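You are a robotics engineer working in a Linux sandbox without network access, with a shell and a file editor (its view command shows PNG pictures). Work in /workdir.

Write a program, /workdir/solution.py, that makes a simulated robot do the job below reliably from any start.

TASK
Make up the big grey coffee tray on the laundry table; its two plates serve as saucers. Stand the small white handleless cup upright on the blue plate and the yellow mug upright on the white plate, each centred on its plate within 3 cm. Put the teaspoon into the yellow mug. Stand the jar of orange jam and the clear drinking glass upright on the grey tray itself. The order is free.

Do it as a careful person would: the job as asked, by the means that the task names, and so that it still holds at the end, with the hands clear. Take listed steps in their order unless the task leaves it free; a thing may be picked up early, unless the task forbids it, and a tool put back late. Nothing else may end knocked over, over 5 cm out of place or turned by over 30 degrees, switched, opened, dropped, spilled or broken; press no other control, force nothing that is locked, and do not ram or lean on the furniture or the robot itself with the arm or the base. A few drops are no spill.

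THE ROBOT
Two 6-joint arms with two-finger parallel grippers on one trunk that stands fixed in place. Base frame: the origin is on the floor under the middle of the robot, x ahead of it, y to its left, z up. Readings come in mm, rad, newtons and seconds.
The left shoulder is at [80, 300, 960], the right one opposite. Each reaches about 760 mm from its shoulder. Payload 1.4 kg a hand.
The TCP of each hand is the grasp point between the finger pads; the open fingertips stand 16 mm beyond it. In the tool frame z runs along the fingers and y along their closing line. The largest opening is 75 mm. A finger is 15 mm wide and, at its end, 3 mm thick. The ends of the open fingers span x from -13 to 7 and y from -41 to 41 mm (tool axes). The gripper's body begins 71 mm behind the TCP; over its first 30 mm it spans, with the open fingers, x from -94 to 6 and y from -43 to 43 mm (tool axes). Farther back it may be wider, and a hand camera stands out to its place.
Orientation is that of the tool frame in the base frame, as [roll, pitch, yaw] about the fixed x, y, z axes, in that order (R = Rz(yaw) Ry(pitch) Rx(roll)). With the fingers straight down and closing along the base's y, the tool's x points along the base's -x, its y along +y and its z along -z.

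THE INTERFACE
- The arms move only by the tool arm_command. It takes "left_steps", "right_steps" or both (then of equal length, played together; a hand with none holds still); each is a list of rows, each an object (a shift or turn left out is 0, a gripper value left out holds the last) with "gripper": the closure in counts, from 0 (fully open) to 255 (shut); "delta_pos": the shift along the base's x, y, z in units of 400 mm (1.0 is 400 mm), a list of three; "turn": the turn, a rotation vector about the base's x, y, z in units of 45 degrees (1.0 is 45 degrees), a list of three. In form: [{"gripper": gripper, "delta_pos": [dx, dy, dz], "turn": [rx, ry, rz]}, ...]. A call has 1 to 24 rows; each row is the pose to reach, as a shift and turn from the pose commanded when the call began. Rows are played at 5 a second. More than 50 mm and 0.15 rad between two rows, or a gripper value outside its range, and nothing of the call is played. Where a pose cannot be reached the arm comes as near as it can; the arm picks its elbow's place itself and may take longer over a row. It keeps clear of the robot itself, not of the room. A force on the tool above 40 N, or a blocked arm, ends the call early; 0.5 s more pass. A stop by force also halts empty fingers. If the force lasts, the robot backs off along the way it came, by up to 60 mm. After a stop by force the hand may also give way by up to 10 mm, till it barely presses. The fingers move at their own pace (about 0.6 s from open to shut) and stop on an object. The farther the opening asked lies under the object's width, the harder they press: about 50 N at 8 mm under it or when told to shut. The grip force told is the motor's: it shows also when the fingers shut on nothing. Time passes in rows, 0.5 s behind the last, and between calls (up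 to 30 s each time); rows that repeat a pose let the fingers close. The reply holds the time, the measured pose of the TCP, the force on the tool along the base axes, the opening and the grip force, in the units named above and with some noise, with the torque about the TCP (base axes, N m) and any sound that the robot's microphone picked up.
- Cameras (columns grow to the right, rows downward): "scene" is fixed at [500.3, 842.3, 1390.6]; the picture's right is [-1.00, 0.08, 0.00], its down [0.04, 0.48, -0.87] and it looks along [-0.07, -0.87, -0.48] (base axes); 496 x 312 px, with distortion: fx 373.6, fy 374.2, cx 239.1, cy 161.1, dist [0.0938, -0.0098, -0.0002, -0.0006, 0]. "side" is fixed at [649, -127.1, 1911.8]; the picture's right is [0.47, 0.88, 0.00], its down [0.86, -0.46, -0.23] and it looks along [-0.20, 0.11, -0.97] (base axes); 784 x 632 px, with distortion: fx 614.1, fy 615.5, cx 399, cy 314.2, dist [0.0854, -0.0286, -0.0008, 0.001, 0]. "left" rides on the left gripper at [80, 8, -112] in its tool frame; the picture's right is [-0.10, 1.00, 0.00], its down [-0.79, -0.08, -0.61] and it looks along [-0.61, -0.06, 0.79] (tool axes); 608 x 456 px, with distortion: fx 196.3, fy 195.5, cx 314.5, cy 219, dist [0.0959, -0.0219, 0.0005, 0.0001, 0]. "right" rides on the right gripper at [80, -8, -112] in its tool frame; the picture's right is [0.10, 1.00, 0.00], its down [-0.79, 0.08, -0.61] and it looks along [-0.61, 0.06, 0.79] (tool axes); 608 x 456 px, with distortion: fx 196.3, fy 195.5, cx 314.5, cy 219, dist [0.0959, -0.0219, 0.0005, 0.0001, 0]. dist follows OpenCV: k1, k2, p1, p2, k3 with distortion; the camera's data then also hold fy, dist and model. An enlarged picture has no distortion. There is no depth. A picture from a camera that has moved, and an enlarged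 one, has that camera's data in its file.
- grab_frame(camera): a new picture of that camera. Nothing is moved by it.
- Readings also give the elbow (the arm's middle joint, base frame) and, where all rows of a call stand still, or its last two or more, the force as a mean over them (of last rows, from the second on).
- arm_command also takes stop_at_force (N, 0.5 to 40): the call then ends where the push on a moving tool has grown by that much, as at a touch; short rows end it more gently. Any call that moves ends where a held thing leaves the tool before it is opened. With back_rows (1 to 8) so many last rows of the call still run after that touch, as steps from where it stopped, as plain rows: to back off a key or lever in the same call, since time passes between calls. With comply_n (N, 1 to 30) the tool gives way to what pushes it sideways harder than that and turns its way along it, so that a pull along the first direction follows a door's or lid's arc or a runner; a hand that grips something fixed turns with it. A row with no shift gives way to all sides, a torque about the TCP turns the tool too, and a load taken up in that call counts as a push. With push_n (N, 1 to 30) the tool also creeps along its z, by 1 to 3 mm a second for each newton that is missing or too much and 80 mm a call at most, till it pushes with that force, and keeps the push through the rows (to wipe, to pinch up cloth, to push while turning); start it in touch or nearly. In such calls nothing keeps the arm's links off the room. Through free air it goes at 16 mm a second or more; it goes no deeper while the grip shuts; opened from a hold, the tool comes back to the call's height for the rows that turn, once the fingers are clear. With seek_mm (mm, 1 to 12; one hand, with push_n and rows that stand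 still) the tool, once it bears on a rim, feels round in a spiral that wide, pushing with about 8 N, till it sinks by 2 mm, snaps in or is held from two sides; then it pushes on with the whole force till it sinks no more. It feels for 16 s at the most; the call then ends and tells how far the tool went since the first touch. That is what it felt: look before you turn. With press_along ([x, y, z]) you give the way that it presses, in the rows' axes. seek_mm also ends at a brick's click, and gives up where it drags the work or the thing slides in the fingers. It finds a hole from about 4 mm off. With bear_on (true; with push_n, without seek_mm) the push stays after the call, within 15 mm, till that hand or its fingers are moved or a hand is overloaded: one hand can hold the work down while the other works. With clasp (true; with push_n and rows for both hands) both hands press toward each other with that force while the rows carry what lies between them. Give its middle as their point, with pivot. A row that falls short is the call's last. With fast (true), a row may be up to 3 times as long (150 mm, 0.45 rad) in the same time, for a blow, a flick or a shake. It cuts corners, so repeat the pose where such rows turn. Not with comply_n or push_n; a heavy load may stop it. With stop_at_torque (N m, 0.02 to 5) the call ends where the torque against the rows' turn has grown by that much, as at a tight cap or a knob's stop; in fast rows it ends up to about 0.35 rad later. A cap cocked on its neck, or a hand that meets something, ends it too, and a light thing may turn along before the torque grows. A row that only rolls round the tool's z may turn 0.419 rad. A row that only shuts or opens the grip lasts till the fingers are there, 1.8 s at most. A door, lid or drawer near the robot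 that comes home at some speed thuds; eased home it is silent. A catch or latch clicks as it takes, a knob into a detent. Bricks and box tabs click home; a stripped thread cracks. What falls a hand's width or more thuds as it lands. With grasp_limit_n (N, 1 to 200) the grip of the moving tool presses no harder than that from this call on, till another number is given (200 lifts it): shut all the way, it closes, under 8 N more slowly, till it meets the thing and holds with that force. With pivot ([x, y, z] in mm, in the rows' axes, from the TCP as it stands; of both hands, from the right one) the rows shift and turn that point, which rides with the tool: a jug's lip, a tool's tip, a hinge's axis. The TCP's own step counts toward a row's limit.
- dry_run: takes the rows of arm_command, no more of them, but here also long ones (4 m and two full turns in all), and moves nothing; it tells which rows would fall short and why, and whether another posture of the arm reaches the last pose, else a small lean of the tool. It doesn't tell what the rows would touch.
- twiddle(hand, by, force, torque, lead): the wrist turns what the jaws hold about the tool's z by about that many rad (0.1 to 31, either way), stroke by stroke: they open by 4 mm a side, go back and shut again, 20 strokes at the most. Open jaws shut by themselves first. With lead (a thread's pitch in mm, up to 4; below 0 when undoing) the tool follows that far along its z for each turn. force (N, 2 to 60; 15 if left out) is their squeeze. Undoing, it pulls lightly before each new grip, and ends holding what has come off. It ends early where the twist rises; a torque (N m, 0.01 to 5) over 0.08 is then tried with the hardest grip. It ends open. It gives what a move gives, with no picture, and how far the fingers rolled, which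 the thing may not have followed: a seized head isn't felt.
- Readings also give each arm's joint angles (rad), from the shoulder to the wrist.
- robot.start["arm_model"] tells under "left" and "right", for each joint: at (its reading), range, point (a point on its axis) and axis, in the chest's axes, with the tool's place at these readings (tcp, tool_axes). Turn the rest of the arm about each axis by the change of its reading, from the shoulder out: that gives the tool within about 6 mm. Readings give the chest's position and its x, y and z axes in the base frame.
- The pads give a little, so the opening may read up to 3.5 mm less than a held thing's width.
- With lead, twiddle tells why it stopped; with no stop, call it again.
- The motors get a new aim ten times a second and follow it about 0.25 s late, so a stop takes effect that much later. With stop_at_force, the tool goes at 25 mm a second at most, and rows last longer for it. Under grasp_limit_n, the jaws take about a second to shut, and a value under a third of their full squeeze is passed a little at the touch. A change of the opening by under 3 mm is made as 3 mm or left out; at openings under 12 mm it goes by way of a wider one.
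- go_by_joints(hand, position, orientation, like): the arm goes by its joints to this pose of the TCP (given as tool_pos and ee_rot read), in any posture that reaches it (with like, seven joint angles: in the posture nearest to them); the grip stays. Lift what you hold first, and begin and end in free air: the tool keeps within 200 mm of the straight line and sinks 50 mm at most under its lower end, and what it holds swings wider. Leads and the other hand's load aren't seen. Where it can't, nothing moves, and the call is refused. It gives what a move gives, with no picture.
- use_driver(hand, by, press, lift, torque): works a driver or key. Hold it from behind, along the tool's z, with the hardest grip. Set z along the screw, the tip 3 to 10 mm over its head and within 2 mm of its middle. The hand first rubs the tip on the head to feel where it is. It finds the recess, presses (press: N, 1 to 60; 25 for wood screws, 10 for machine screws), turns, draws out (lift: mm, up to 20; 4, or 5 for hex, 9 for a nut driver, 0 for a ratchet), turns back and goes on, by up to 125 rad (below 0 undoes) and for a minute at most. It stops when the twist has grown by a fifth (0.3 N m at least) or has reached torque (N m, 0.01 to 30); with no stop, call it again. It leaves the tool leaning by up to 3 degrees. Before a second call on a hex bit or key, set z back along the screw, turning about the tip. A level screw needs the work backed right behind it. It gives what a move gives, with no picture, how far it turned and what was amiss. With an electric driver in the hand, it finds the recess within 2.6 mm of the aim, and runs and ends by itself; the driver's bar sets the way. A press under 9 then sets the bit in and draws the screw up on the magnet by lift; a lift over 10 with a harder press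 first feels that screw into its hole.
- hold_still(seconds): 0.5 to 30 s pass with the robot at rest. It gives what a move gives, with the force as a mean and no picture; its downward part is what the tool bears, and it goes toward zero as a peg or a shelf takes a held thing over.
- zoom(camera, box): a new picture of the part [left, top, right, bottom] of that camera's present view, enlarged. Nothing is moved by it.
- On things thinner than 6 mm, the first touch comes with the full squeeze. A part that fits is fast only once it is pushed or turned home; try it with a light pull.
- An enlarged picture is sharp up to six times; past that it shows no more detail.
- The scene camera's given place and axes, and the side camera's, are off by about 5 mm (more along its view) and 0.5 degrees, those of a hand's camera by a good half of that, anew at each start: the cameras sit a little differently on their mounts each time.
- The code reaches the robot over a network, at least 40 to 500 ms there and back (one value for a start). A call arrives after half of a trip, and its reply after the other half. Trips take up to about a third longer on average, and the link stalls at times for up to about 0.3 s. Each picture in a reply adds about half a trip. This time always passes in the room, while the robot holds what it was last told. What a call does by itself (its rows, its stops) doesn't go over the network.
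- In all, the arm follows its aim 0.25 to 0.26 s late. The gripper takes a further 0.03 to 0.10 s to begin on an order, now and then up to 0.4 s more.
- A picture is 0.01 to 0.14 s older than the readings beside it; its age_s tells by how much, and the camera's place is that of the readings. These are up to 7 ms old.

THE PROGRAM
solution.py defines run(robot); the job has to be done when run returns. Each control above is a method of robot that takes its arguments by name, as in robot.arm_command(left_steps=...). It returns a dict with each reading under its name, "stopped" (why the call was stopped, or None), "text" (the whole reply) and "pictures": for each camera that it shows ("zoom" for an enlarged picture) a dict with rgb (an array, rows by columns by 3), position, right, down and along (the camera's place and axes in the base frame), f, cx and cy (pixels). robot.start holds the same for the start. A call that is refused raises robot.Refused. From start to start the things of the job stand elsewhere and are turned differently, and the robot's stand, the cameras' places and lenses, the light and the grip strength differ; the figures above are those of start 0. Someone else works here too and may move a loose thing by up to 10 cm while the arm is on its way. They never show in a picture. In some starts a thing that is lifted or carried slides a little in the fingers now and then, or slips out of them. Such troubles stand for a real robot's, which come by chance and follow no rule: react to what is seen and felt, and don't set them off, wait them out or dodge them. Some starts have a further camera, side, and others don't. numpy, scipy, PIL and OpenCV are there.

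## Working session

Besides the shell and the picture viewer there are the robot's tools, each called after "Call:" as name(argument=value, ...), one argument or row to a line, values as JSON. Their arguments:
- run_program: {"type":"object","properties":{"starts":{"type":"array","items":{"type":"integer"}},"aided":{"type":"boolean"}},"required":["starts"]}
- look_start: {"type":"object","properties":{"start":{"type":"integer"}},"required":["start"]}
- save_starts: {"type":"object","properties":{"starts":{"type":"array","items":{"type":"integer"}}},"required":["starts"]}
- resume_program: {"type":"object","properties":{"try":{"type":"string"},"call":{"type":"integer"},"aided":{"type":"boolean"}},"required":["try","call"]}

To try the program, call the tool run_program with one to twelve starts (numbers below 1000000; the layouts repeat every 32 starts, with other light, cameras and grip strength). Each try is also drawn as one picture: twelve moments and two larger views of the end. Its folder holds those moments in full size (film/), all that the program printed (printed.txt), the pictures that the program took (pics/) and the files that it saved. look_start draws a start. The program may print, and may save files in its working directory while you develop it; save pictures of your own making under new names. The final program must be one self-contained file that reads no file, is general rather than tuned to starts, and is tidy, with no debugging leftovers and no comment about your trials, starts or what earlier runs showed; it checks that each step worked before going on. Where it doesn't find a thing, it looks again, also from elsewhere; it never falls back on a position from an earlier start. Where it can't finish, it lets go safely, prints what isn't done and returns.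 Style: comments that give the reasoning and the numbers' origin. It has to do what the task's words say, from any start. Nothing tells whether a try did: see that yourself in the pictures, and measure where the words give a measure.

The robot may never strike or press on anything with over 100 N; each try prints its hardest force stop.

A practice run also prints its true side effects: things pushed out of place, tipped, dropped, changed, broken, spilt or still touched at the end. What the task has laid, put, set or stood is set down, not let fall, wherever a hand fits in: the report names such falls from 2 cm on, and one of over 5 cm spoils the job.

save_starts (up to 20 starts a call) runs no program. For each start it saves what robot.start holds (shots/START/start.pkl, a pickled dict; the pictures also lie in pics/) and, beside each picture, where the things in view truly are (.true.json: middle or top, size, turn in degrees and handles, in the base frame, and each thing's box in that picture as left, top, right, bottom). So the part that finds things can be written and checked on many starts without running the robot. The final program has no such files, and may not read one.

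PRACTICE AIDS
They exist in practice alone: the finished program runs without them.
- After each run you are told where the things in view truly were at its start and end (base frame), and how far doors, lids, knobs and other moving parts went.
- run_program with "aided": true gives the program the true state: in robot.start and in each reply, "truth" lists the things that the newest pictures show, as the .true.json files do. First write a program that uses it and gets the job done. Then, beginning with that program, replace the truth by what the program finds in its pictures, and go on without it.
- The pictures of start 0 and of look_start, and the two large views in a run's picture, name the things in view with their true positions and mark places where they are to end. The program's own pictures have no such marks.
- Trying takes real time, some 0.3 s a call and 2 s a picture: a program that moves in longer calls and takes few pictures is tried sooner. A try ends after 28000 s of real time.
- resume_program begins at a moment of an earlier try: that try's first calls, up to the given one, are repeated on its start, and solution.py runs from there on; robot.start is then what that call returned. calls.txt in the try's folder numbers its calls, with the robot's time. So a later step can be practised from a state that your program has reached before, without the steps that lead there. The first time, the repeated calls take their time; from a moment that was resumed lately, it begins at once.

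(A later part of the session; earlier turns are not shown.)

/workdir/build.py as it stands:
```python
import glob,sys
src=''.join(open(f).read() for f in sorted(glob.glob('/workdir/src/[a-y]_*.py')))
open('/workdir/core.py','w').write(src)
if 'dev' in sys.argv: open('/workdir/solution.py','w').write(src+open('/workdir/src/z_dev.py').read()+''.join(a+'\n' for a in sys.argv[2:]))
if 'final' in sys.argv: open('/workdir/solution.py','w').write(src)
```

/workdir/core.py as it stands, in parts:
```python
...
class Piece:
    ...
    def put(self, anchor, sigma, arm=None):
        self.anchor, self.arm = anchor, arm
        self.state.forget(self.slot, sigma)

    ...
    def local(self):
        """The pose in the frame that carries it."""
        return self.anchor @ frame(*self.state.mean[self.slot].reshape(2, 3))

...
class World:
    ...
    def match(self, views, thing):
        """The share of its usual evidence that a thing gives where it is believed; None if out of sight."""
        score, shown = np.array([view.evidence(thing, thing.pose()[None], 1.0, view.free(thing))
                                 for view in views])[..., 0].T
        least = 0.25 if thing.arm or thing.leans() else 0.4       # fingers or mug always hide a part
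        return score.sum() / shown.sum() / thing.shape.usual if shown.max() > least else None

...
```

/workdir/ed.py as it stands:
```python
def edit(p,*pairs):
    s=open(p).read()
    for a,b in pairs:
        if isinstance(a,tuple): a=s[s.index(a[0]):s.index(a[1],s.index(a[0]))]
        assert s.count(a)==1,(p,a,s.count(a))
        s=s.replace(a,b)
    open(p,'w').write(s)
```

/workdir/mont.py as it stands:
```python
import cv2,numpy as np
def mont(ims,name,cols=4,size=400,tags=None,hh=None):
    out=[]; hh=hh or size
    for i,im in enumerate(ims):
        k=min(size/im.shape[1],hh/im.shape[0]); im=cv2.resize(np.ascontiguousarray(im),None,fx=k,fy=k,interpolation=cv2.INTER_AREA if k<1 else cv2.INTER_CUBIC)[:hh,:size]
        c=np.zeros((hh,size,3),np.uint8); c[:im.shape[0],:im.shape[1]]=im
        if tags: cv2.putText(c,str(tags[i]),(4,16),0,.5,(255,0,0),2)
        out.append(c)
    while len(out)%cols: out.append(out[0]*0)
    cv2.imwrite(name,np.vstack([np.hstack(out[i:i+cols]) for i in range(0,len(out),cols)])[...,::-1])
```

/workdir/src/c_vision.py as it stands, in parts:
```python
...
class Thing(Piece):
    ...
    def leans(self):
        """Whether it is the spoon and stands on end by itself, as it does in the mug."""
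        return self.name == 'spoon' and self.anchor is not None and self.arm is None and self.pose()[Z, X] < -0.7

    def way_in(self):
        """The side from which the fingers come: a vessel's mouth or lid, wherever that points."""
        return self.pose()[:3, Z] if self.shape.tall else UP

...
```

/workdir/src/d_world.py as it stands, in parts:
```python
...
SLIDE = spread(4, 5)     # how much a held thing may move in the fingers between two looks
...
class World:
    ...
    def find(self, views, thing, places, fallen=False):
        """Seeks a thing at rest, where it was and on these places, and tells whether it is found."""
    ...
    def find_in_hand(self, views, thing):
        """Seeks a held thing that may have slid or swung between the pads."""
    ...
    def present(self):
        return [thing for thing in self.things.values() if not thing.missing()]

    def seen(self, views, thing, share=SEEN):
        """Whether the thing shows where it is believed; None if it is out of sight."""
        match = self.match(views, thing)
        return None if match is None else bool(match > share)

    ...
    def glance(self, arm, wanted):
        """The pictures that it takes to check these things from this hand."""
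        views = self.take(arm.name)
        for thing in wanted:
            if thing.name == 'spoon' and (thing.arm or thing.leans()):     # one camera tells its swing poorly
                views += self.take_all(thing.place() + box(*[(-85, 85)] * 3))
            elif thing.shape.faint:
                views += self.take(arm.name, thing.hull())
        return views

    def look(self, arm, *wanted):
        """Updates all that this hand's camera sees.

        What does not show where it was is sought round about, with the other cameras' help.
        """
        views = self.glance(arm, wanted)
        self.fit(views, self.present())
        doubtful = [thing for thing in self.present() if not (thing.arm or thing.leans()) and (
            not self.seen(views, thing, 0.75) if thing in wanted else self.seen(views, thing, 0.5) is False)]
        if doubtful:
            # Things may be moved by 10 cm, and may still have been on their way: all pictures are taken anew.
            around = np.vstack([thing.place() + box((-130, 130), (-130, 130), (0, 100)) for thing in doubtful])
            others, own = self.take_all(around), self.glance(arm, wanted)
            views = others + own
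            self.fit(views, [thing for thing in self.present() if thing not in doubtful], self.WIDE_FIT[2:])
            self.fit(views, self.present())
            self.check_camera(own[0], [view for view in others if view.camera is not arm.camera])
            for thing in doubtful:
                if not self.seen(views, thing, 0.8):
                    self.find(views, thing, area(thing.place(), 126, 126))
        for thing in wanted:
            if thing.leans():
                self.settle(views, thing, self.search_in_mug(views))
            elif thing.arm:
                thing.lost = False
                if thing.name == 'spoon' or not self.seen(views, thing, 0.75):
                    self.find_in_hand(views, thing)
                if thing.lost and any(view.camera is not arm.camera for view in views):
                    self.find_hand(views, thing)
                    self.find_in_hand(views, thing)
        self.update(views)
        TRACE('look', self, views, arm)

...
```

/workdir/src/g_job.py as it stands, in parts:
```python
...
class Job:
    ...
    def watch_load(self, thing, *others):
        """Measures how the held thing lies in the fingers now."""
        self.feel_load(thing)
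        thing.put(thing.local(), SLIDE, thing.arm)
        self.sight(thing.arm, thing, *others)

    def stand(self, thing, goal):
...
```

View /workdir/v/a.png

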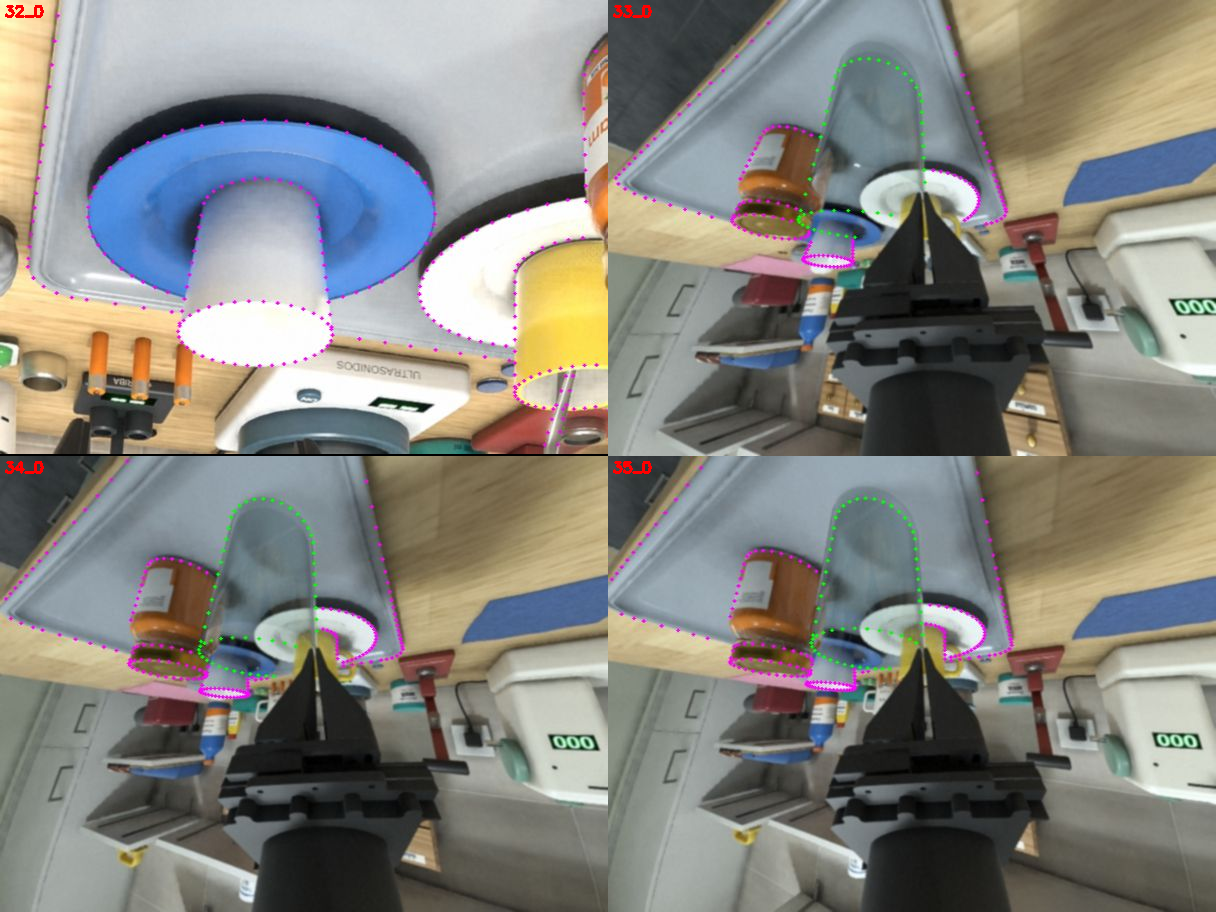

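```bash
cd /workdir; python3 - <<'EOF'
from ed import edit
edit('src/d_world.py',
("""        doubtful = [thing for thing in self.present() if not (thing.arm or thing.leans()) and (
            not self.seen(views, thing, 0.75) if thing in wanted else self.seen(views, thing, 0.5) is False)]
""","""        doubtful = [thing for thing in self.present() if not thing.needs_all_eyes() and (
            not self.seen(views, thing, 0.75) if thing in wanted else self.seen(views, thing, 0.5) is False)]
"""),
("""                if not self.seen(views, thing, 0.8):
                    self.find(""","""                if not (thing.arm or self.seen(views, thing, 0.8)):
                    self.find("""),
("""            if thing.name == 'spoon' and (thing.arm or thing.leans()):     # one camera tells its swing poorly
""","""            if thing.needs_all_eyes():
"""),
("""                if thing.name == 'spoon' or not self.seen(views, thing, 0.75):
""","""                if thing.needs_all_eyes() or thing in doubtful:
"""))
edit('src/c_vision.py',
("""    def way_in(self):""","""    def needs_all_eyes(self):
        \"\"\"One camera tells poorly how the spoon is swung, in the fingers or in the mug.\"\"\"
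        return self.name == 'spoon' and (self.arm is not None or self.leans())

    def way_in(self):"""))
EOF
sed -n '/    def look/,/TRACE/p' src/d_world.py
cat t12.py
```

```text
    def look(self, arm, *wanted):
        """Updates all that this hand's camera sees.

        What does not show where it was is sought round about, with the other cameras' help.
        """
        views = self.glance(arm, wanted)
        self.fit(views, self.present())
        doubtful = [thing for thing in self.present() if not thing.needs_all_eyes() and (
            not self.seen(views, thing, 0.75) if thing in wanted else self.seen(views, thing, 0.5) is False)]
        if doubtful:
            # Things may be moved by 10 cm, and may still have been on their way: all pictures are taken anew.
            around = np.vstack([thing.place() + box((-130, 130), (-130, 130), (0, 100)) for thing in doubtful])
            others, own = self.take_all(around), self.glance(arm, wanted)
            views = others + own
            self.fit(views, [thing for thing in self.present() if thing not in doubtful], self.WIDE_FIT[2:])
            self.fit(views, self.present())
            self.check_camera(own[0], [view for view in others if view.camera is not arm.camera])
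            for thing in doubtful:
                if not (thing.arm or self.seen(views, thing, 0.8)):
                    self.find(views, thing, area(thing.place(), 126, 126))
        for thing in wanted:
            if thing.leans():
                self.settle(views, thing, self.search_in_mug(views))
            elif thing.arm:
                thing.lost = False
                if thing.needs_all_eyes() or thing in doubtful:
                    self.find_in_hand(views, thing)
                if thing.lost and any(view.camera is not arm.camera for view in views):
                    self.find_hand(views, thing)
                    self.find_in_hand(views, thing)
        self.update(views)
        TRACE('look', self, views, arm)
from off import *
for a in sys.argv[1:]:
    d,n=a.split(':'); w,views,s=load('runs/'+d,int(n)); S._LOG.clear()
    taken=[]; old=S.TRACE
    def T(tag,*a):
        if tag=='look': taken.extend(a[1])
        old(tag,*a)
    S.TRACE=T; t=time.process_time(); redo(w,s); S.TRACE=old
    print(a,'%.0fs'%(time.process_time()-t),'\n'.join(S._LOG))
    for th in w.known():
        if th.shape.falls and th.tilt()>.05: print('   ',th.name,'tilt %.0f'%(th.tilt()/DEG),'truth',s['truth'][th.name].get('tilt'),'axis',th.pose()[:3,2].round(2),'x',th.pose()[:3,0].round(2))
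    show(w,taken[4:13] if s["kind"]=="survey" else taken,3,560)
```

```bash
cd /workdir; python3 - <<'EOF'
from ed import edit
edit('src/d_world.py',
("""            elif thing.arm:
                thing.lost = False
                if thing.needs_all_eyes() or thing in doubtful:
                    self.find_in_hand(views, thing)
                if thing.lost and any(view.camera is not arm.camera for view in views):
""","""            elif thing.arm and (thing.needs_all_eyes() or thing in doubtful):
                self.find_in_hand(views, thing)
                if thing.lost and any(view.camera is not arm.camera for view in views):
"""))
edit('src/g_job.py',
("""        thing.put(thing.local(), SLIDE, thing.arm)
""","""        thing.put(thing.local(), SLIDE, thing.arm)
        thing.lost = False
"""))
EOF
python3 build.py dev "_DROP.update(spoon=1)"; python3 -c "import solution"
```

```text
(no output)
```

Call:
run_program(
  starts=[97,98,99,101,102,103],
  aided=true,
)

```text
start 97: the program ran to its end; ended at 515 s after 419 calls; force stops 0; side effects: none; picture: runs/022_start97/film.png
truly, at the start (base frame, mm): small cup middle [598.0, -457.0, 899.0], turned 134.0 degrees; plate middle [630.0, -166.0, 875.0], turned 90.0 degrees; mug middle [584.0, 392.0, 901.0], turned 90.0 degrees; plate middle [630.0, 46.0, 875.0], turned 90.0 degrees; teaspoon middle [450.0, -60.0, 871.0], turned 90.0 degrees; apricot jam jar middle [410.0, 280.0, 911.0], turned -167.0 degrees; drip tray top [570.0, -60.0, 864.0], turned 90.0 degrees; drinking glass middle [616.0, 225.0, 913.0], turned 5.0 degrees; lid middle [410.0, 280.0, 959.0], turned -167.0 degrees; coin middle [700.0, -470.0, 861.0], turned 90.0 degrees; brass bangle middle [720.0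, 495.0, 870.0], turned 90.0 degrees; thread drawer middle [623.0, 540.0, 668.0], slid to 0.0 (shut 0.0, open 368.0); notions tray middle [720.0, 520.0, 880.0], turned -90.0 degrees; denim patch middle [733.0, 352.0, 861.0], its own corners [[673.0, 438.0, 862.0], [662.0, 280.0, 862.0], [789.0, 268.0, 863.0], [800.0, 426.0, 861.0]], 100% lying open; peg drawer middle [623.0, -600.0, 668.0], slid to 0.0 (shut 0.0, open 368.0); rolled sports sock pair middle [712.0, -347.0, 883.0]
truly, at the end (base frame, mm): small cup middle [631.0, -165.0, 908.0], turned 136.0 degrees; plate middle [631.0, -166.0, 875.0], turned 90.0 degrees; mug middle [642.0, 61.0, 910.0], turned 69.0 degrees; plate middle [631.0, 46.0, 875.0], turned 90.0 degrees; teaspoon middle [626.0, 3.0, 883.0], turned 150.0 degrees; apricot jam jar middle [459.0, -24.0, 915.0], turned 158.0 degrees; drip tray top [571.0, -59.0, 864.0], turned 90.0 degrees; drinking glass middle [465.0, 93.0, 917.0], turned 12.0 degrees; lid middle [459.0, -24.0, 963.0], turned 158.0 degrees
truly, parts that move: thread drawer slides from 0 (shut) to 368 (open) mm: 0 at the start, 0 to 0 on the way, 0 at the end; peg drawer slides from 0 (shut) to 368 (open) mm: 0 at the start, 0 to 0 on the way, 0 at the end; bobbin winder slider slides from 0 (shut) to 30 (open) mm: 0 at the start, 0 to 0 on the way, 0 at the end; button press lever turns from -55 (shut) to 0 (open) degrees: -55 at the start, -55 to -55 on the way, -55 at the end; ultrasonic start button slides from 0 (shut) to 4 (open) mm: -0 at the start, -0 to -0 on the way, -0 at the end; ultrasonic cleaner lid turns from 0 (shut) to 100 (open) degrees: -0 at the start, -0 to -0 on the way, -0 at the end
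Trouble: induced drop
Trouble: the fingers do not hold the spoon
Trouble: the fingers do not hold the spoon
Trouble: the fingers did not get round the spoon
Trouble: the fingers did not get round the spoon
Trouble: the spoon is not seen where it should be
Not done: the spoon (mug)

start 98: the program ran to its end; ended at 431 s after 344 calls; force stops 0; side effects: none; picture: runs/022_start98/film.png
truly, at the start (base frame, mm): small cup middle [469.0, -483.0, 899.0], turned 88.0 degrees; plate middle [530.0, -216.0, 875.0], turned 90.0 degrees; mug middle [488.0, 376.0, 901.0], turned 90.0 degrees; plate middle [530.0, -4.0, 875.0], turned 90.0 degrees; teaspoon middle [350.0, -110.0, 871.0], turned 90.0 degrees; apricot jam jar middle [347.0, 199.0, 911.0], turned 133.0 degrees; drip tray top [470.0, -110.0, 864.0], turned 90.0 degrees; drinking glass middle [471.0, 238.0, 913.0], turned -51.0 degrees; lid middle [347.0, 199.0, 959.0], turned 133.0 degrees; denim patch middle [633.0, 302.0, 861.0], its own corners [[573.0, 388.0, 862.0], [562.0, 230.0, 862.0], [689.0, 218.0, 863.0], [700.0, 376.0, 861.0]], 100% lying open; coin middle [600.0, -520.0, 861.0], turned 90.0 degrees; brass bangle middle [620.0, 445.0, 870.0], turned 90.0 degrees; rolled sports sock pair middle [612.0, -397.0, 883.0]; notions tray middle [620.0, 470.0, 880.0], turned -90.0 degrees; thread drawer middle [523.0, 490.0, 668.0], slid to 0.0 (shut 0.0, open 368.0); peg drawer middle [523.0, -650.0, 668.0], slid to 0.0 (shut 0.0, open 368.0)
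truly, at the end (base frame, mm): small cup middle [539.0, -211.0, 908.0], turned 114.0 degrees; plate middle [535.0, -211.0, 875.0], turned 89.0 degrees; mug middle [548.0, 3.0, 910.0], turned 22.0 degrees; plate middle [531.0, -3.0, 875.0], turned 90.0 degrees; teaspoon middle [526.0, 23.0, 939.0], turned -87.0 degrees; apricot jam jar middle [359.0, -74.0, 915.0], turned 105.0 degrees; drip tray top [472.0, -109.0, 864.0], turned 90.0 degrees; drinking glass middle [362.0, 46.0, 917.0], turned -91.0 degrees; lid middle [359.0, -74.0, 963.0], turned 105.0 degrees; drip tray middle [472.0, -109.0, 869.0], turned 90.0 degrees
truly, parts that move: thread drawer slides from 0 (shut) to 368 (open) mm: 0 at the start, 0 to 0 on the way, 0 at the end; peg drawer slides from 0 (shut) to 368 (open) mm: 0 at the start, 0 to 0 on the way, 0 at the end; bobbin winder slider slides from 0 (shut) to 30 (open) mm: 0 at the start, 0 to 0 on the way, 0 at the end; ultrasonic start button slides from 0 (shut) to 4 (open) mm: -0 at the start, -0 to -0 on the way, -0 at the end; button press lever turns from -55 (shut) to 0 (open) degrees: -55 at the start, -55 to -55 on the way, -55 at the end; ultrasonic cleaner lid turns from 0 (shut) to 100 (open) degrees: -0 at the start, -0 to -0 on the way, -0 at the end
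Trouble: induced drop
Trouble: the fingers do not hold the spoon
Trouble: the right arm stopped: stopped in row 12 (right hand): the held thing left the tool; the commanded pose is now the measured one
Trouble: the fingers do not hold the cup
Trouble: the glass is not seen where it should be
Trouble: the glass is not seen where it should be
The tray is made up.

start 99: the program ran to its end; ended at 303 s after 247 calls; force stops 0; side effects: none; picture: runs/022_start99/film.png
truly, at the start (base frame, mm): small cup middle [431.0, -396.0, 899.0], turned -41.0 degrees; plate middle [580.0, -166.0, 875.0], turned 90.0 degrees; mug middle [495.0, 385.0, 901.0], turned 90.0 degrees; plate middle [580.0, 46.0, 875.0], turned 90.0 degrees; teaspoon middle [400.0, -60.0, 871.0], turned 90.0 degrees; apricot jam jar middle [401.0, 257.0, 911.0], turned -3.0 degrees; drip tray top [520.0, -60.0, 864.0], turned 90.0 degrees; drinking glass middle [508.0, 245.0, 913.0], turned 8.0 degrees; lid middle [401.0, 257.0, 959.0], turned -3.0 degrees; coin middle [650.0, -470.0, 861.0], turned 90.0 degrees; thread drawer middle [573.0, 540.0, 668.0], slid to 0.0 (shut 0.0, open 368.0); denim patch middle [683.0, 352.0, 861.0], its own corners [[623.0, 438.0, 862.0], [612.0, 280.0, 862.0], [739.0, 268.0, 863.0], [750.0, 426.0, 861.0]], 100% lying open; peg drawer middle [573.0, -600.0, 668.0], slid to 0.0 (shut 0.0, open 368.0); brass bangle middle [670.0, 495.0, 870.0], turned 90.0 degrees; rolled sports sock pair middle [662.0, -347.0, 883.0]; notions tray middle [670.0, 520.0, 880.0], turned -90.0 degrees
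truly, at the end (base frame, mm): small cup middle [580.0, -166.0, 908.0], turned -2.0 degrees; plate middle [580.0, -166.0, 875.0], turned 90.0 degrees; mug middle [585.0, 65.0, 910.0], turned 75.0 degrees; plate middle [581.0, 46.0, 875.0], turned 90.0 degrees; teaspoon middle [579.0, 20.0, 939.0], turned 89.0 degrees; apricot jam jar middle [410.0, -25.0, 915.0], turned -38.0 degrees; drip tray top [521.0, -59.0, 864.0], turned 90.0 degrees; drinking glass middle [412.0, 94.0, 917.0], turned -11.0 degrees; lid middle [410.0, -25.0, 963.0], turned -38.0 degrees; drip tray middle [521.0, -59.0, 869.0], turned 90.0 degrees
truly, parts that move: thread drawer slides from 0 (shut) to 368 (open) mm: 0 at the start, 0 to 0 on the way, 0 at the end; peg drawer slides from 0 (shut) to 368 (open) mm: 0 at the start, 0 to 0 on the way, 0 at the end; bobbin winder slider slides from 0 (shut) to 30 (open) mm: 0 at the start, 0 to 0 on the way, 0 at the end; button press lever turns from -55 (shut) to 0 (open) degrees: -55 at the start, -55 to -55 on the way, -55 at the end; ultrasonic start button slides from 0 (shut) to 4 (open) mm: -0 at the start, -0 to -0 on the way, -0 at the end; ultrasonic cleaner lid turns from 0 (shut) to 100 (open) degrees: -0 at the start, -0 to -0 on the way, -0 at the end
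Trouble: induced drop
Trouble: the fingers do not hold the spoon
The tray is made up.

start 101: the program ran to its end; ended at 677 s after 425 calls; force stops 0; side effects: none; picture: runs/022_start101/film.png
truly, at the start (base frame, mm): small cup middle [531.0, -415.0, 899.0], turned 85.0 degrees; plate middle [630.0, -166.0, 875.0], turned 90.0 degrees; mug middle [492.0, 410.0, 901.0], turned 90.0 degrees; plate middle [630.0, 46.0, 875.0], turned 90.0 degrees; teaspoon middle [450.0, -60.0, 871.0], turned 90.0 degrees; apricot jam jar middle [464.0, 232.0, 911.0], turned -63.0 degrees; drip tray top [570.0, -60.0, 864.0], turned 90.0 degrees; drinking glass middle [570.0, 220.0, 913.0], turned 90.0 degrees; lid middle [464.0, 232.0, 959.0], turned -63.0 degrees; coin middle [700.0, -470.0, 861.0], turned 90.0 degrees; peg drawer middle [623.0, -600.0, 668.0], slid to 0.0 (shut 0.0, open 368.0); rolled sports sock pair middle [712.0, -347.0, 883.0]; denim patch middle [733.0, 352.0, 861.0], its own corners [[673.0, 438.0, 862.0], [662.0, 280.0, 862.0], [789.0, 268.0, 863.0], [800.0, 426.0, 861.0]], 100% lying open; drip tray middle [570.0, -60.0, 869.0], turned 90.0 degrees
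truly, at the end (base frame, mm): small cup middle [631.0, -190.0, 908.0], turned 126.0 degrees; plate middle [628.0, -189.0, 875.0], turned 87.0 degrees; mug middle [633.0, 67.0, 910.0], turned 42.0 degrees; plate middle [619.0, 58.0, 875.0], turned 88.0 degrees; teaspoon middle [545.0, -7.0, 871.0], turned 132.0 degrees; apricot jam jar middle [460.0, 96.0, 915.0], turned -79.0 degrees; drip tray top [571.0, -59.0, 864.0], turned 90.0 degrees; drinking glass middle [462.0, -23.0, 917.0], turned 56.0 degrees; lid middle [460.0, 96.0, 963.0], turned -79.0 degrees
truly, parts that move: peg drawer slides from 0 (shut) to 368 (open) mm: 0 at the start, 0 to 0 on the way, 0 at the end; bobbin winder slider slides from 0 (shut) to 30 (open) mm: 0 at the start, 0 to 0 on the way, 0 at the end; thread drawer slides from 0 (shut) to 368 (open) mm: 0 at the start, 0 to 0 on the way, 0 at the end; ultrasonic start button slides from 0 (shut) to 4 (open) mm: -0 at the start, -0 to -0 on the way, -0 at the end; button press lever turns from -55 (shut) to 0 (open) degrees: -55 at the start, -55 to -55 on the way, -55 at the end; ultrasonic cleaner lid turns from 0 (shut) to 100 (open) degrees: -0 at the start, -0 to -0 on the way, -0 at the end
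Trouble: induced drop
Trouble: the fingers do not hold the spoon
Trouble: the fingers did not get round the spoon
Trouble: the fingers do not hold the spoon
Trouble: the fingers did not get round the spoon
Trouble: the fingers do not hold the spoon
Not done: the spoon (mug)

start 102: the program ran to its end; ended at 585 s after 369 calls; force stops 0; side effects: none; picture: runs/022_start102/film.png
truly, at the start (base frame, mm): small cup middle [424.0, -417.0, 899.0], turned 158.0 degrees; plate middle [580.0, -216.0, 875.0], turned 90.0 degrees; mug middle [554.0, 446.0, 901.0], turned 90.0 degrees; plate middle [580.0, -4.0, 875.0], turned 90.0 degrees; teaspoon middle [400.0, -110.0, 871.0], turned 90.0 degrees; apricot jam jar middle [372.0, 253.0, 911.0], turned 26.0 degrees; drip tray top [520.0, -110.0, 864.0], turned 90.0 degrees; drinking glass middle [500.0, 222.0, 913.0], turned -35.0 degrees; lid middle [372.0, 253.0, 959.0], turned 26.0 degrees; brass bangle middle [670.0, 445.0, 870.0], turned 90.0 degrees; notions tray middle [670.0, 470.0, 880.0], turned -90.0 degrees; thread drawer middle [573.0, 490.0, 668.0], slid to 0.0 (shut 0.0, open 368.0); denim patch middle [683.0, 302.0, 861.0], its own corners [[623.0, 388.0, 862.0], [612.0, 230.0, 862.0], [739.0, 218.0, 863.0], [750.0, 376.0, 861.0]], 100% lying open; steel bobbin middle [670.0, 590.0, 869.0], turned -90.0 degrees; steel bobbin middle [670.0, 630.0, 869.0], turned -90.0 degrees; coin middle [650.0, -520.0, 861.0], turned 90.0 degrees
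truly, at the end (base frame, mm): small cup middle [586.0, -214.0, 908.0], turned 168.0 degrees; plate middle [583.0, -214.0, 875.0], turned 90.0 degrees; mug middle [601.0, 8.0, 910.0], turned 33.0 degrees; plate middle [583.0, -2.0, 875.0], turned 90.0 degrees; teaspoon middle [561.0, -14.0, 941.0], turned 40.0 degrees; apricot jam jar middle [411.0, -74.0, 915.0], turned -10.0 degrees; drip tray top [523.0, -108.0, 864.0], turned 90.0 degrees; drinking glass middle [413.0, 48.0, 917.0], turned -60.0 degrees; lid middle [411.0, -74.0, 963.0], turned -10.0 degrees; drip tray middle [523.0, -108.0, 869.0], turned 90.0 degrees
truly, parts that move: thread drawer slides from 0 (shut) to 368 (open) mm: 0 at the start, 0 to 0 on the way, 0 at the end; bobbin winder slider slides from 0 (shut) to 30 (open) mm: 0 at the start, 0 to 0 on the way, 0 at the end; ultrasonic start button slides from 0 (shut) to 4 (open) mm: -0 at the start, -0 to -0 on the way, -0 at the end; button press lever turns from -55 (shut) to 0 (open) degrees: -55 at the start, -55 to -55 on the way, -55 at the end; ultrasonic cleaner lid turns from 0 (shut) to 100 (open) degrees: -0 at the start, -0 to -0 on the way, -0 at the end; peg drawer slides from 0 (shut) to 368 (open) mm: 0 at the start, 0 to 0 on the way, 0 at the end
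Trouble: induced drop
Trouble: the fingers do not hold the spoon
Trouble: the fingers did not get round the spoon
Trouble: the spoon is not seen where it should be
The tray is made up.

start 103: the program ran to its end; ended at 477 s after 351 calls; force stops 0; side effects: none; picture: runs/022_start103/film.png
truly, at the start (base frame, mm): small cup middle [566.0, -401.0, 899.0], turned 158.0 degrees; plate middle [630.0, -166.0, 875.0], turned 90.0 degrees; mug middle [519.0, 413.0, 901.0], turned 90.0 degrees; plate middle [630.0, 46.0, 875.0], turned 90.0 degrees; teaspoon middle [450.0, -60.0, 871.0], turned 90.0 degrees; apricot jam jar middle [413.0, 253.0, 911.0], turned -111.0 degrees; drip tray top [570.0, -60.0, 864.0], turned 90.0 degrees; drinking glass middle [559.0, 233.0, 913.0], turned 171.0 degrees; lid middle [413.0, 253.0, 959.0], turned -111.0 degrees; brass bangle middle [720.0, 495.0, 870.0], turned 90.0 degrees; coin middle [700.0, -470.0, 861.0], turned 90.0 degrees; thread drawer middle [623.0, 540.0, 668.0], slid to 0.0 (shut 0.0, open 368.0); denim patch middle [733.0, 352.0, 861.0], its own corners [[673.0, 438.0, 862.0], [662.0, 280.0, 862.0], [789.0, 268.0, 863.0], [800.0, 426.0, 861.0]], 100% lying open; notions tray middle [720.0, 520.0, 880.0], turned -90.0 degrees; peg drawer middle [623.0, -600.0, 668.0], slid to 0.0 (shut 0.0, open 368.0); rolled sports sock pair middle [712.0, -347.0, 883.0]
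truly, at the end (base frame, mm): small cup middle [629.0, -163.0, 908.0], turned -165.0 degrees; plate middle [633.0, -164.0, 875.0], turned 90.0 degrees; mug middle [649.0, 60.0, 910.0], turned 45.0 degrees; plate middle [632.0, 47.0, 875.0], turned 90.0 degrees; teaspoon middle [655.0, 32.0, 936.0], turned 147.0 degrees; apricot jam jar middle [465.0, -23.0, 915.0], turned -139.0 degrees; drip tray top [575.0, -58.0, 864.0], turned 90.0 degrees; drinking glass middle [466.0, 97.0, 917.0], turned 155.0 degrees; lid middle [465.0, -23.0, 963.0], turned -139.0 degrees
truly, parts that move: thread drawer slides from 0 (shut) to 368 (open) mm: 0 at the start, 0 to 0 on the way, 0 at the end; peg drawer slides from 0 (shut) to 368 (open) mm: 0 at the start, 0 to 0 on the way, 0 at the end; bobbin winder slider slides from 0 (shut) to 30 (open) mm: 0 at the start, 0 to 0 on the way, 0 at the end; button press lever turns from -55 (shut) to 0 (open) degrees: -55 at the start, -55 to -55 on the way, -55 at the end; ultrasonic start button slides from 0 (shut) to 4 (open) mm: -0 at the start, -0 to -0 on the way, -0 at the end; ultrasonic cleaner lid turns from 0 (shut) to 100 (open) degrees: -0 at the start, -0 to -0 on the way, -0 at the end
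Trouble: induced drop
Trouble: the fingers do not hold the spoon
Trouble: the right arm stopped: stopped in row 7 (right hand): the held thing left the tool; the commanded pose is now the measured one
Trouble: the fingers do not hold the spoon
Trouble: the spoon is not seen where it should be
The tray is made up.
```

```bash
cd /workdir; cp -r src bak/src_022; cat > sp.sh <<'EOF'
#!/bin/bash
# spoon story of a run
python3 - "$@" <<'PY'
import sys,re
d,th=sys.argv[1],(sys.argv[2] if len(sys.argv)>2 else 'spoon')
on=False
for l in open('runs/'+d+'/trace.txt').read().split('\n'):
    if l.startswith('DROP') or 'TROUBLE' in l: on=True
    if not on: continue
    if l.startswith('look#'):
        p=[x for x in l.split(': ',1)[1].split('; ') if x.startswith(th)]
        if p: print(l.split(':')[0],p[0][:90])
    elif re.match('plan .* '+th,l) and float(l.split()[-2])>0 or l.startswith(('DROP','TROUBLE','miss','touch','width')): print('   ',l[:110])
PY
EOF
chmod +x sp.sh; ./sp.sh 022_start97 | head -60; echo; ./sp.sh 022_start101 | head -60
```

```text
    DROP spoon row 34/38 at [ 69. 104. 202.] low 134
    TROUBLE induced drop
    TROUBLE the fingers do not hold the spoon
look#12 None n=14 spoon 0.79[-20,-70,2]
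    plan right spoon tray 0 38 -8 24 0 0.87 0.0
    plan left spoon tray 0 46 -40 -23 0 0.15 11.48
look#13 right n=6 spoon 0.74[-16,-63,21]
    plan right spoon mug 0 38 -8 0 0 0.64 0.0
    plan left spoon mug 0 46 -40 0 0 0.68 0.0
look#14 right n=6 spoon 0.74[-26,-54,21]
    plan right spoon mug 0 38 0 0 0 0.5 2.15
    plan left spoon mug 0 46 -8 0 0 0.82 0.0
look#15 left n=6 spoon 0.64[-32,-55,25]
look#16 left n=6 spoon 0.62[-27,-41,12]
    plan right spoon mug 0 38 0 0 0 0.44 2.4
    plan left spoon mug 0 46 0 0 0 0.6 2.4
look#17 left n=6 spoon 0.54[-22,-44,15]
look#18 left n=2 spoon 0.78[-22,-45,14]
    touch -7.26 0
look#19 left n=6 spoon 0.57[-28,-46,3]
    miss [ 5.69 -0.88  0.57]
    width spoon 0.0
    TROUBLE the fingers do not hold the spoon
look#20 None n=14 spoon 0.77[22,-51,1]
    plan right spoon tray 180 46 0 46 0 0.5 4.12
look#21 right n=6 spoon 0.49[16,-57,21]
    plan right spoon tray 180 46 0 46 0 0.75 0.0
look#22 right n=6 spoon 0.46[12,-64,31]
    plan right spoon tray 180 46 0 46 0 0.75 0.0
look#23 right n=6 spoon 0.57[21,-66,24]
look#24 right n=6 spoon 0.59[20,-73,31]
    touch -8.8 0
look#25 right n=6 spoon 0.64[30,-70,6]
    miss [ 12.23 -11.23  20.42]
    TROUBLE the fingers did not get round the spoon
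look#26 None n=14 spoon 0.79[22,-52,2]
    plan right spoon tray 180 46 0 24 0 0.45 4.69
look#27 right n=6 spoon 0.46[29,-51,18]
look#28 right n=6 spoon 0.50[29,-50,18]
    touch -7.21 1
look#29 right n=6 spoon 0.71[18,-44,18]
    miss [ -4.64  11.79 -11.91]
    TROUBLE the fingers did not get round the spoon
look#30 None n=14 spoon 0.82[24,-52,2]
    plan right spoon tray 180 46 0 46 0 0.44 4.89
look#31 right n=6 spoon 0.35!LOST[24,-52,2]
    TROUBLE the spoon is not seen where it should be
look#32 None n=14 spoon 0.80[24,-52,2]
    miss [-1.25  0.44 -0.18]
    width cup 5.3
look#37 right n=5 spoon 0.47[32,-54,5]
    touch 0.01 2
look#38 right n=1 spoon -0.05[32,-54,5]
look#39 right n=1 spoon 0.41[32,-54,5]
look#40 left n=5 spoon 0.46[25,-53,0]
look#41 left n=1 spoon 0.65[25,-53,-1]
look#42 left n=5 spoon 0.68[20,-54,4]
    miss [-2.13 -0.44 -1.52]
    width jar 60.1
look#43 left n=1 spoon 0.62[20,-54,4]

    DROP spoon row 16/35 at [-25.  60.  90.] low 54
    TROUBLE induced drop
    TROUBLE the fingers do not hold the spoon
look#12 None n=14 spoon 0.96[-2,-2,0]
    plan right spoon tray 180 46 16 0 0 0.08 14.84
    plan left spoon tray 180 46 0 46 0 0.22 9.03
look#13 left n=2 spoon 1.03[-1,-2,0]
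look#14 left n=2 spoon 1.04[-1,-2,0]
    touch 8.25 4
look#15 left n=2 spoon 0.92[-1,-2,0]
    miss [ 9.8  -3.    3.91]
    TROUBLE the fingers did not get round the spoon
look#16 None n=14 spoon 0.82[-3,-4,0]
    plan right spoon tray 180 46 16 0 0 0.09 14.78
    plan left spoon tray 180 30 -8 46 0 0.25 8.41
look#17 left n=6 spoon 0.77[-3,-6,2]
    plan right spoon tray 0 -34 24 24 12 0.1 2.02
    plan left spoon tray 180 38 0 24 12 0.71 2.02
look#18 left n=2 spoon 0.93[-3,-6,2]
look#19 left n=2 spoon 0.94[-3,-6,2]
    touch 0.12 2
look#20 left n=6 spoon 0.69[-2,-5,1]
    miss [ 3.12  0.5  -0.89]
    width spoon 0.0
    TROUBLE the fingers do not hold the spoon
look#21 None n=14 spoon 0.95[-7,-4,6]
    plan right spoon tray 180 46 16 0 12 0.75 1.24
    plan left spoon tray 180 38 0 0 12 0.81 1.24
look#22 left n=6 spoon 0.84[92,-49,11]
    plan right spoon tray 180 46 0 24 0 0.48 4.37
look#23 right n=6 spoon 0.42[92,-49,11]
look#24 right n=6 spoon 0.48[90,-50,10]
    touch 1.04 2
look#25 right n=6 spoon 0.79[133,-56,10]
    miss [-29.27 -27.3   18.93]
    TROUBLE the fingers did not get round the spoon
look#26 None n=14 spoon 0.96[-9,-4,7]
    plan right spoon tray 180 46 24 24 12 0.7 2.11
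    plan left spoon tray 180 38 0 0 0 0.51 4.02
look#27 left n=6 spoon 0.83[88,-52,11]
    plan right spoon tray 180 46 0 24 0 0.63 2.75
look#28 right n=6 spoon 0.61[93,-50,13]
look#29 right n=6 spoon 0.76[103,-48,12]
    plan right spoon tray 180 46 -8 46 0 0.75 0.0
look#30 right n=2 spoon 0.82[102,-48,12]
look#31 right n=2 spoon 0.80[103,-48,12]
    touch -0.63 2
look#32 right n=6 spoon 0.65[107,-45,15]
    miss [-1.88  3.98 -2.93]
    width spoon 0.0
    TROUBLE the fingers do not hold the spoon
look#33 None n=14 spoon 0.98[0,-3,0]
    miss [0.2  0.85 0.48]
    width cup 5.6
look#38 right n=1 spoon 0.59[0,-3,0]
    touch 0.3 2
look#39 right n=5 spoon 0.77[0,-3,0]
look#40 right n=1 spoon 0.62[0,-4,0]
look#41 left n=1 spoon 1.40[0,-4,0]
look#42 left n=1 spoon 1.30[0,-4,0]
```

```bash
cd /workdir; cat ov.py | head -20; python3 ov.py runs/022_start97 20_4 20_5 20_6 20_7 20_8 20_9 20_10 20_11 20_12 >/dev/null
```

```text
import sys,cv2,glob
from mont import mont
d=sys.argv[1]; fs=[]
for a in sys.argv[2:]: fs+=sorted(glob.glob(f'{d}/ov{a}.jpg'))
n=len(fs); cols=2 if n<=4 else 3 if n<=9 else 4; W={2:608,3:560,4:456}[cols]
mont([cv2.imread(f)[...,::-1] for f in fs],'v/a.png',cols,W,[f.split('/')[-1][2:-4] for f in fs],W*3//4)
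```

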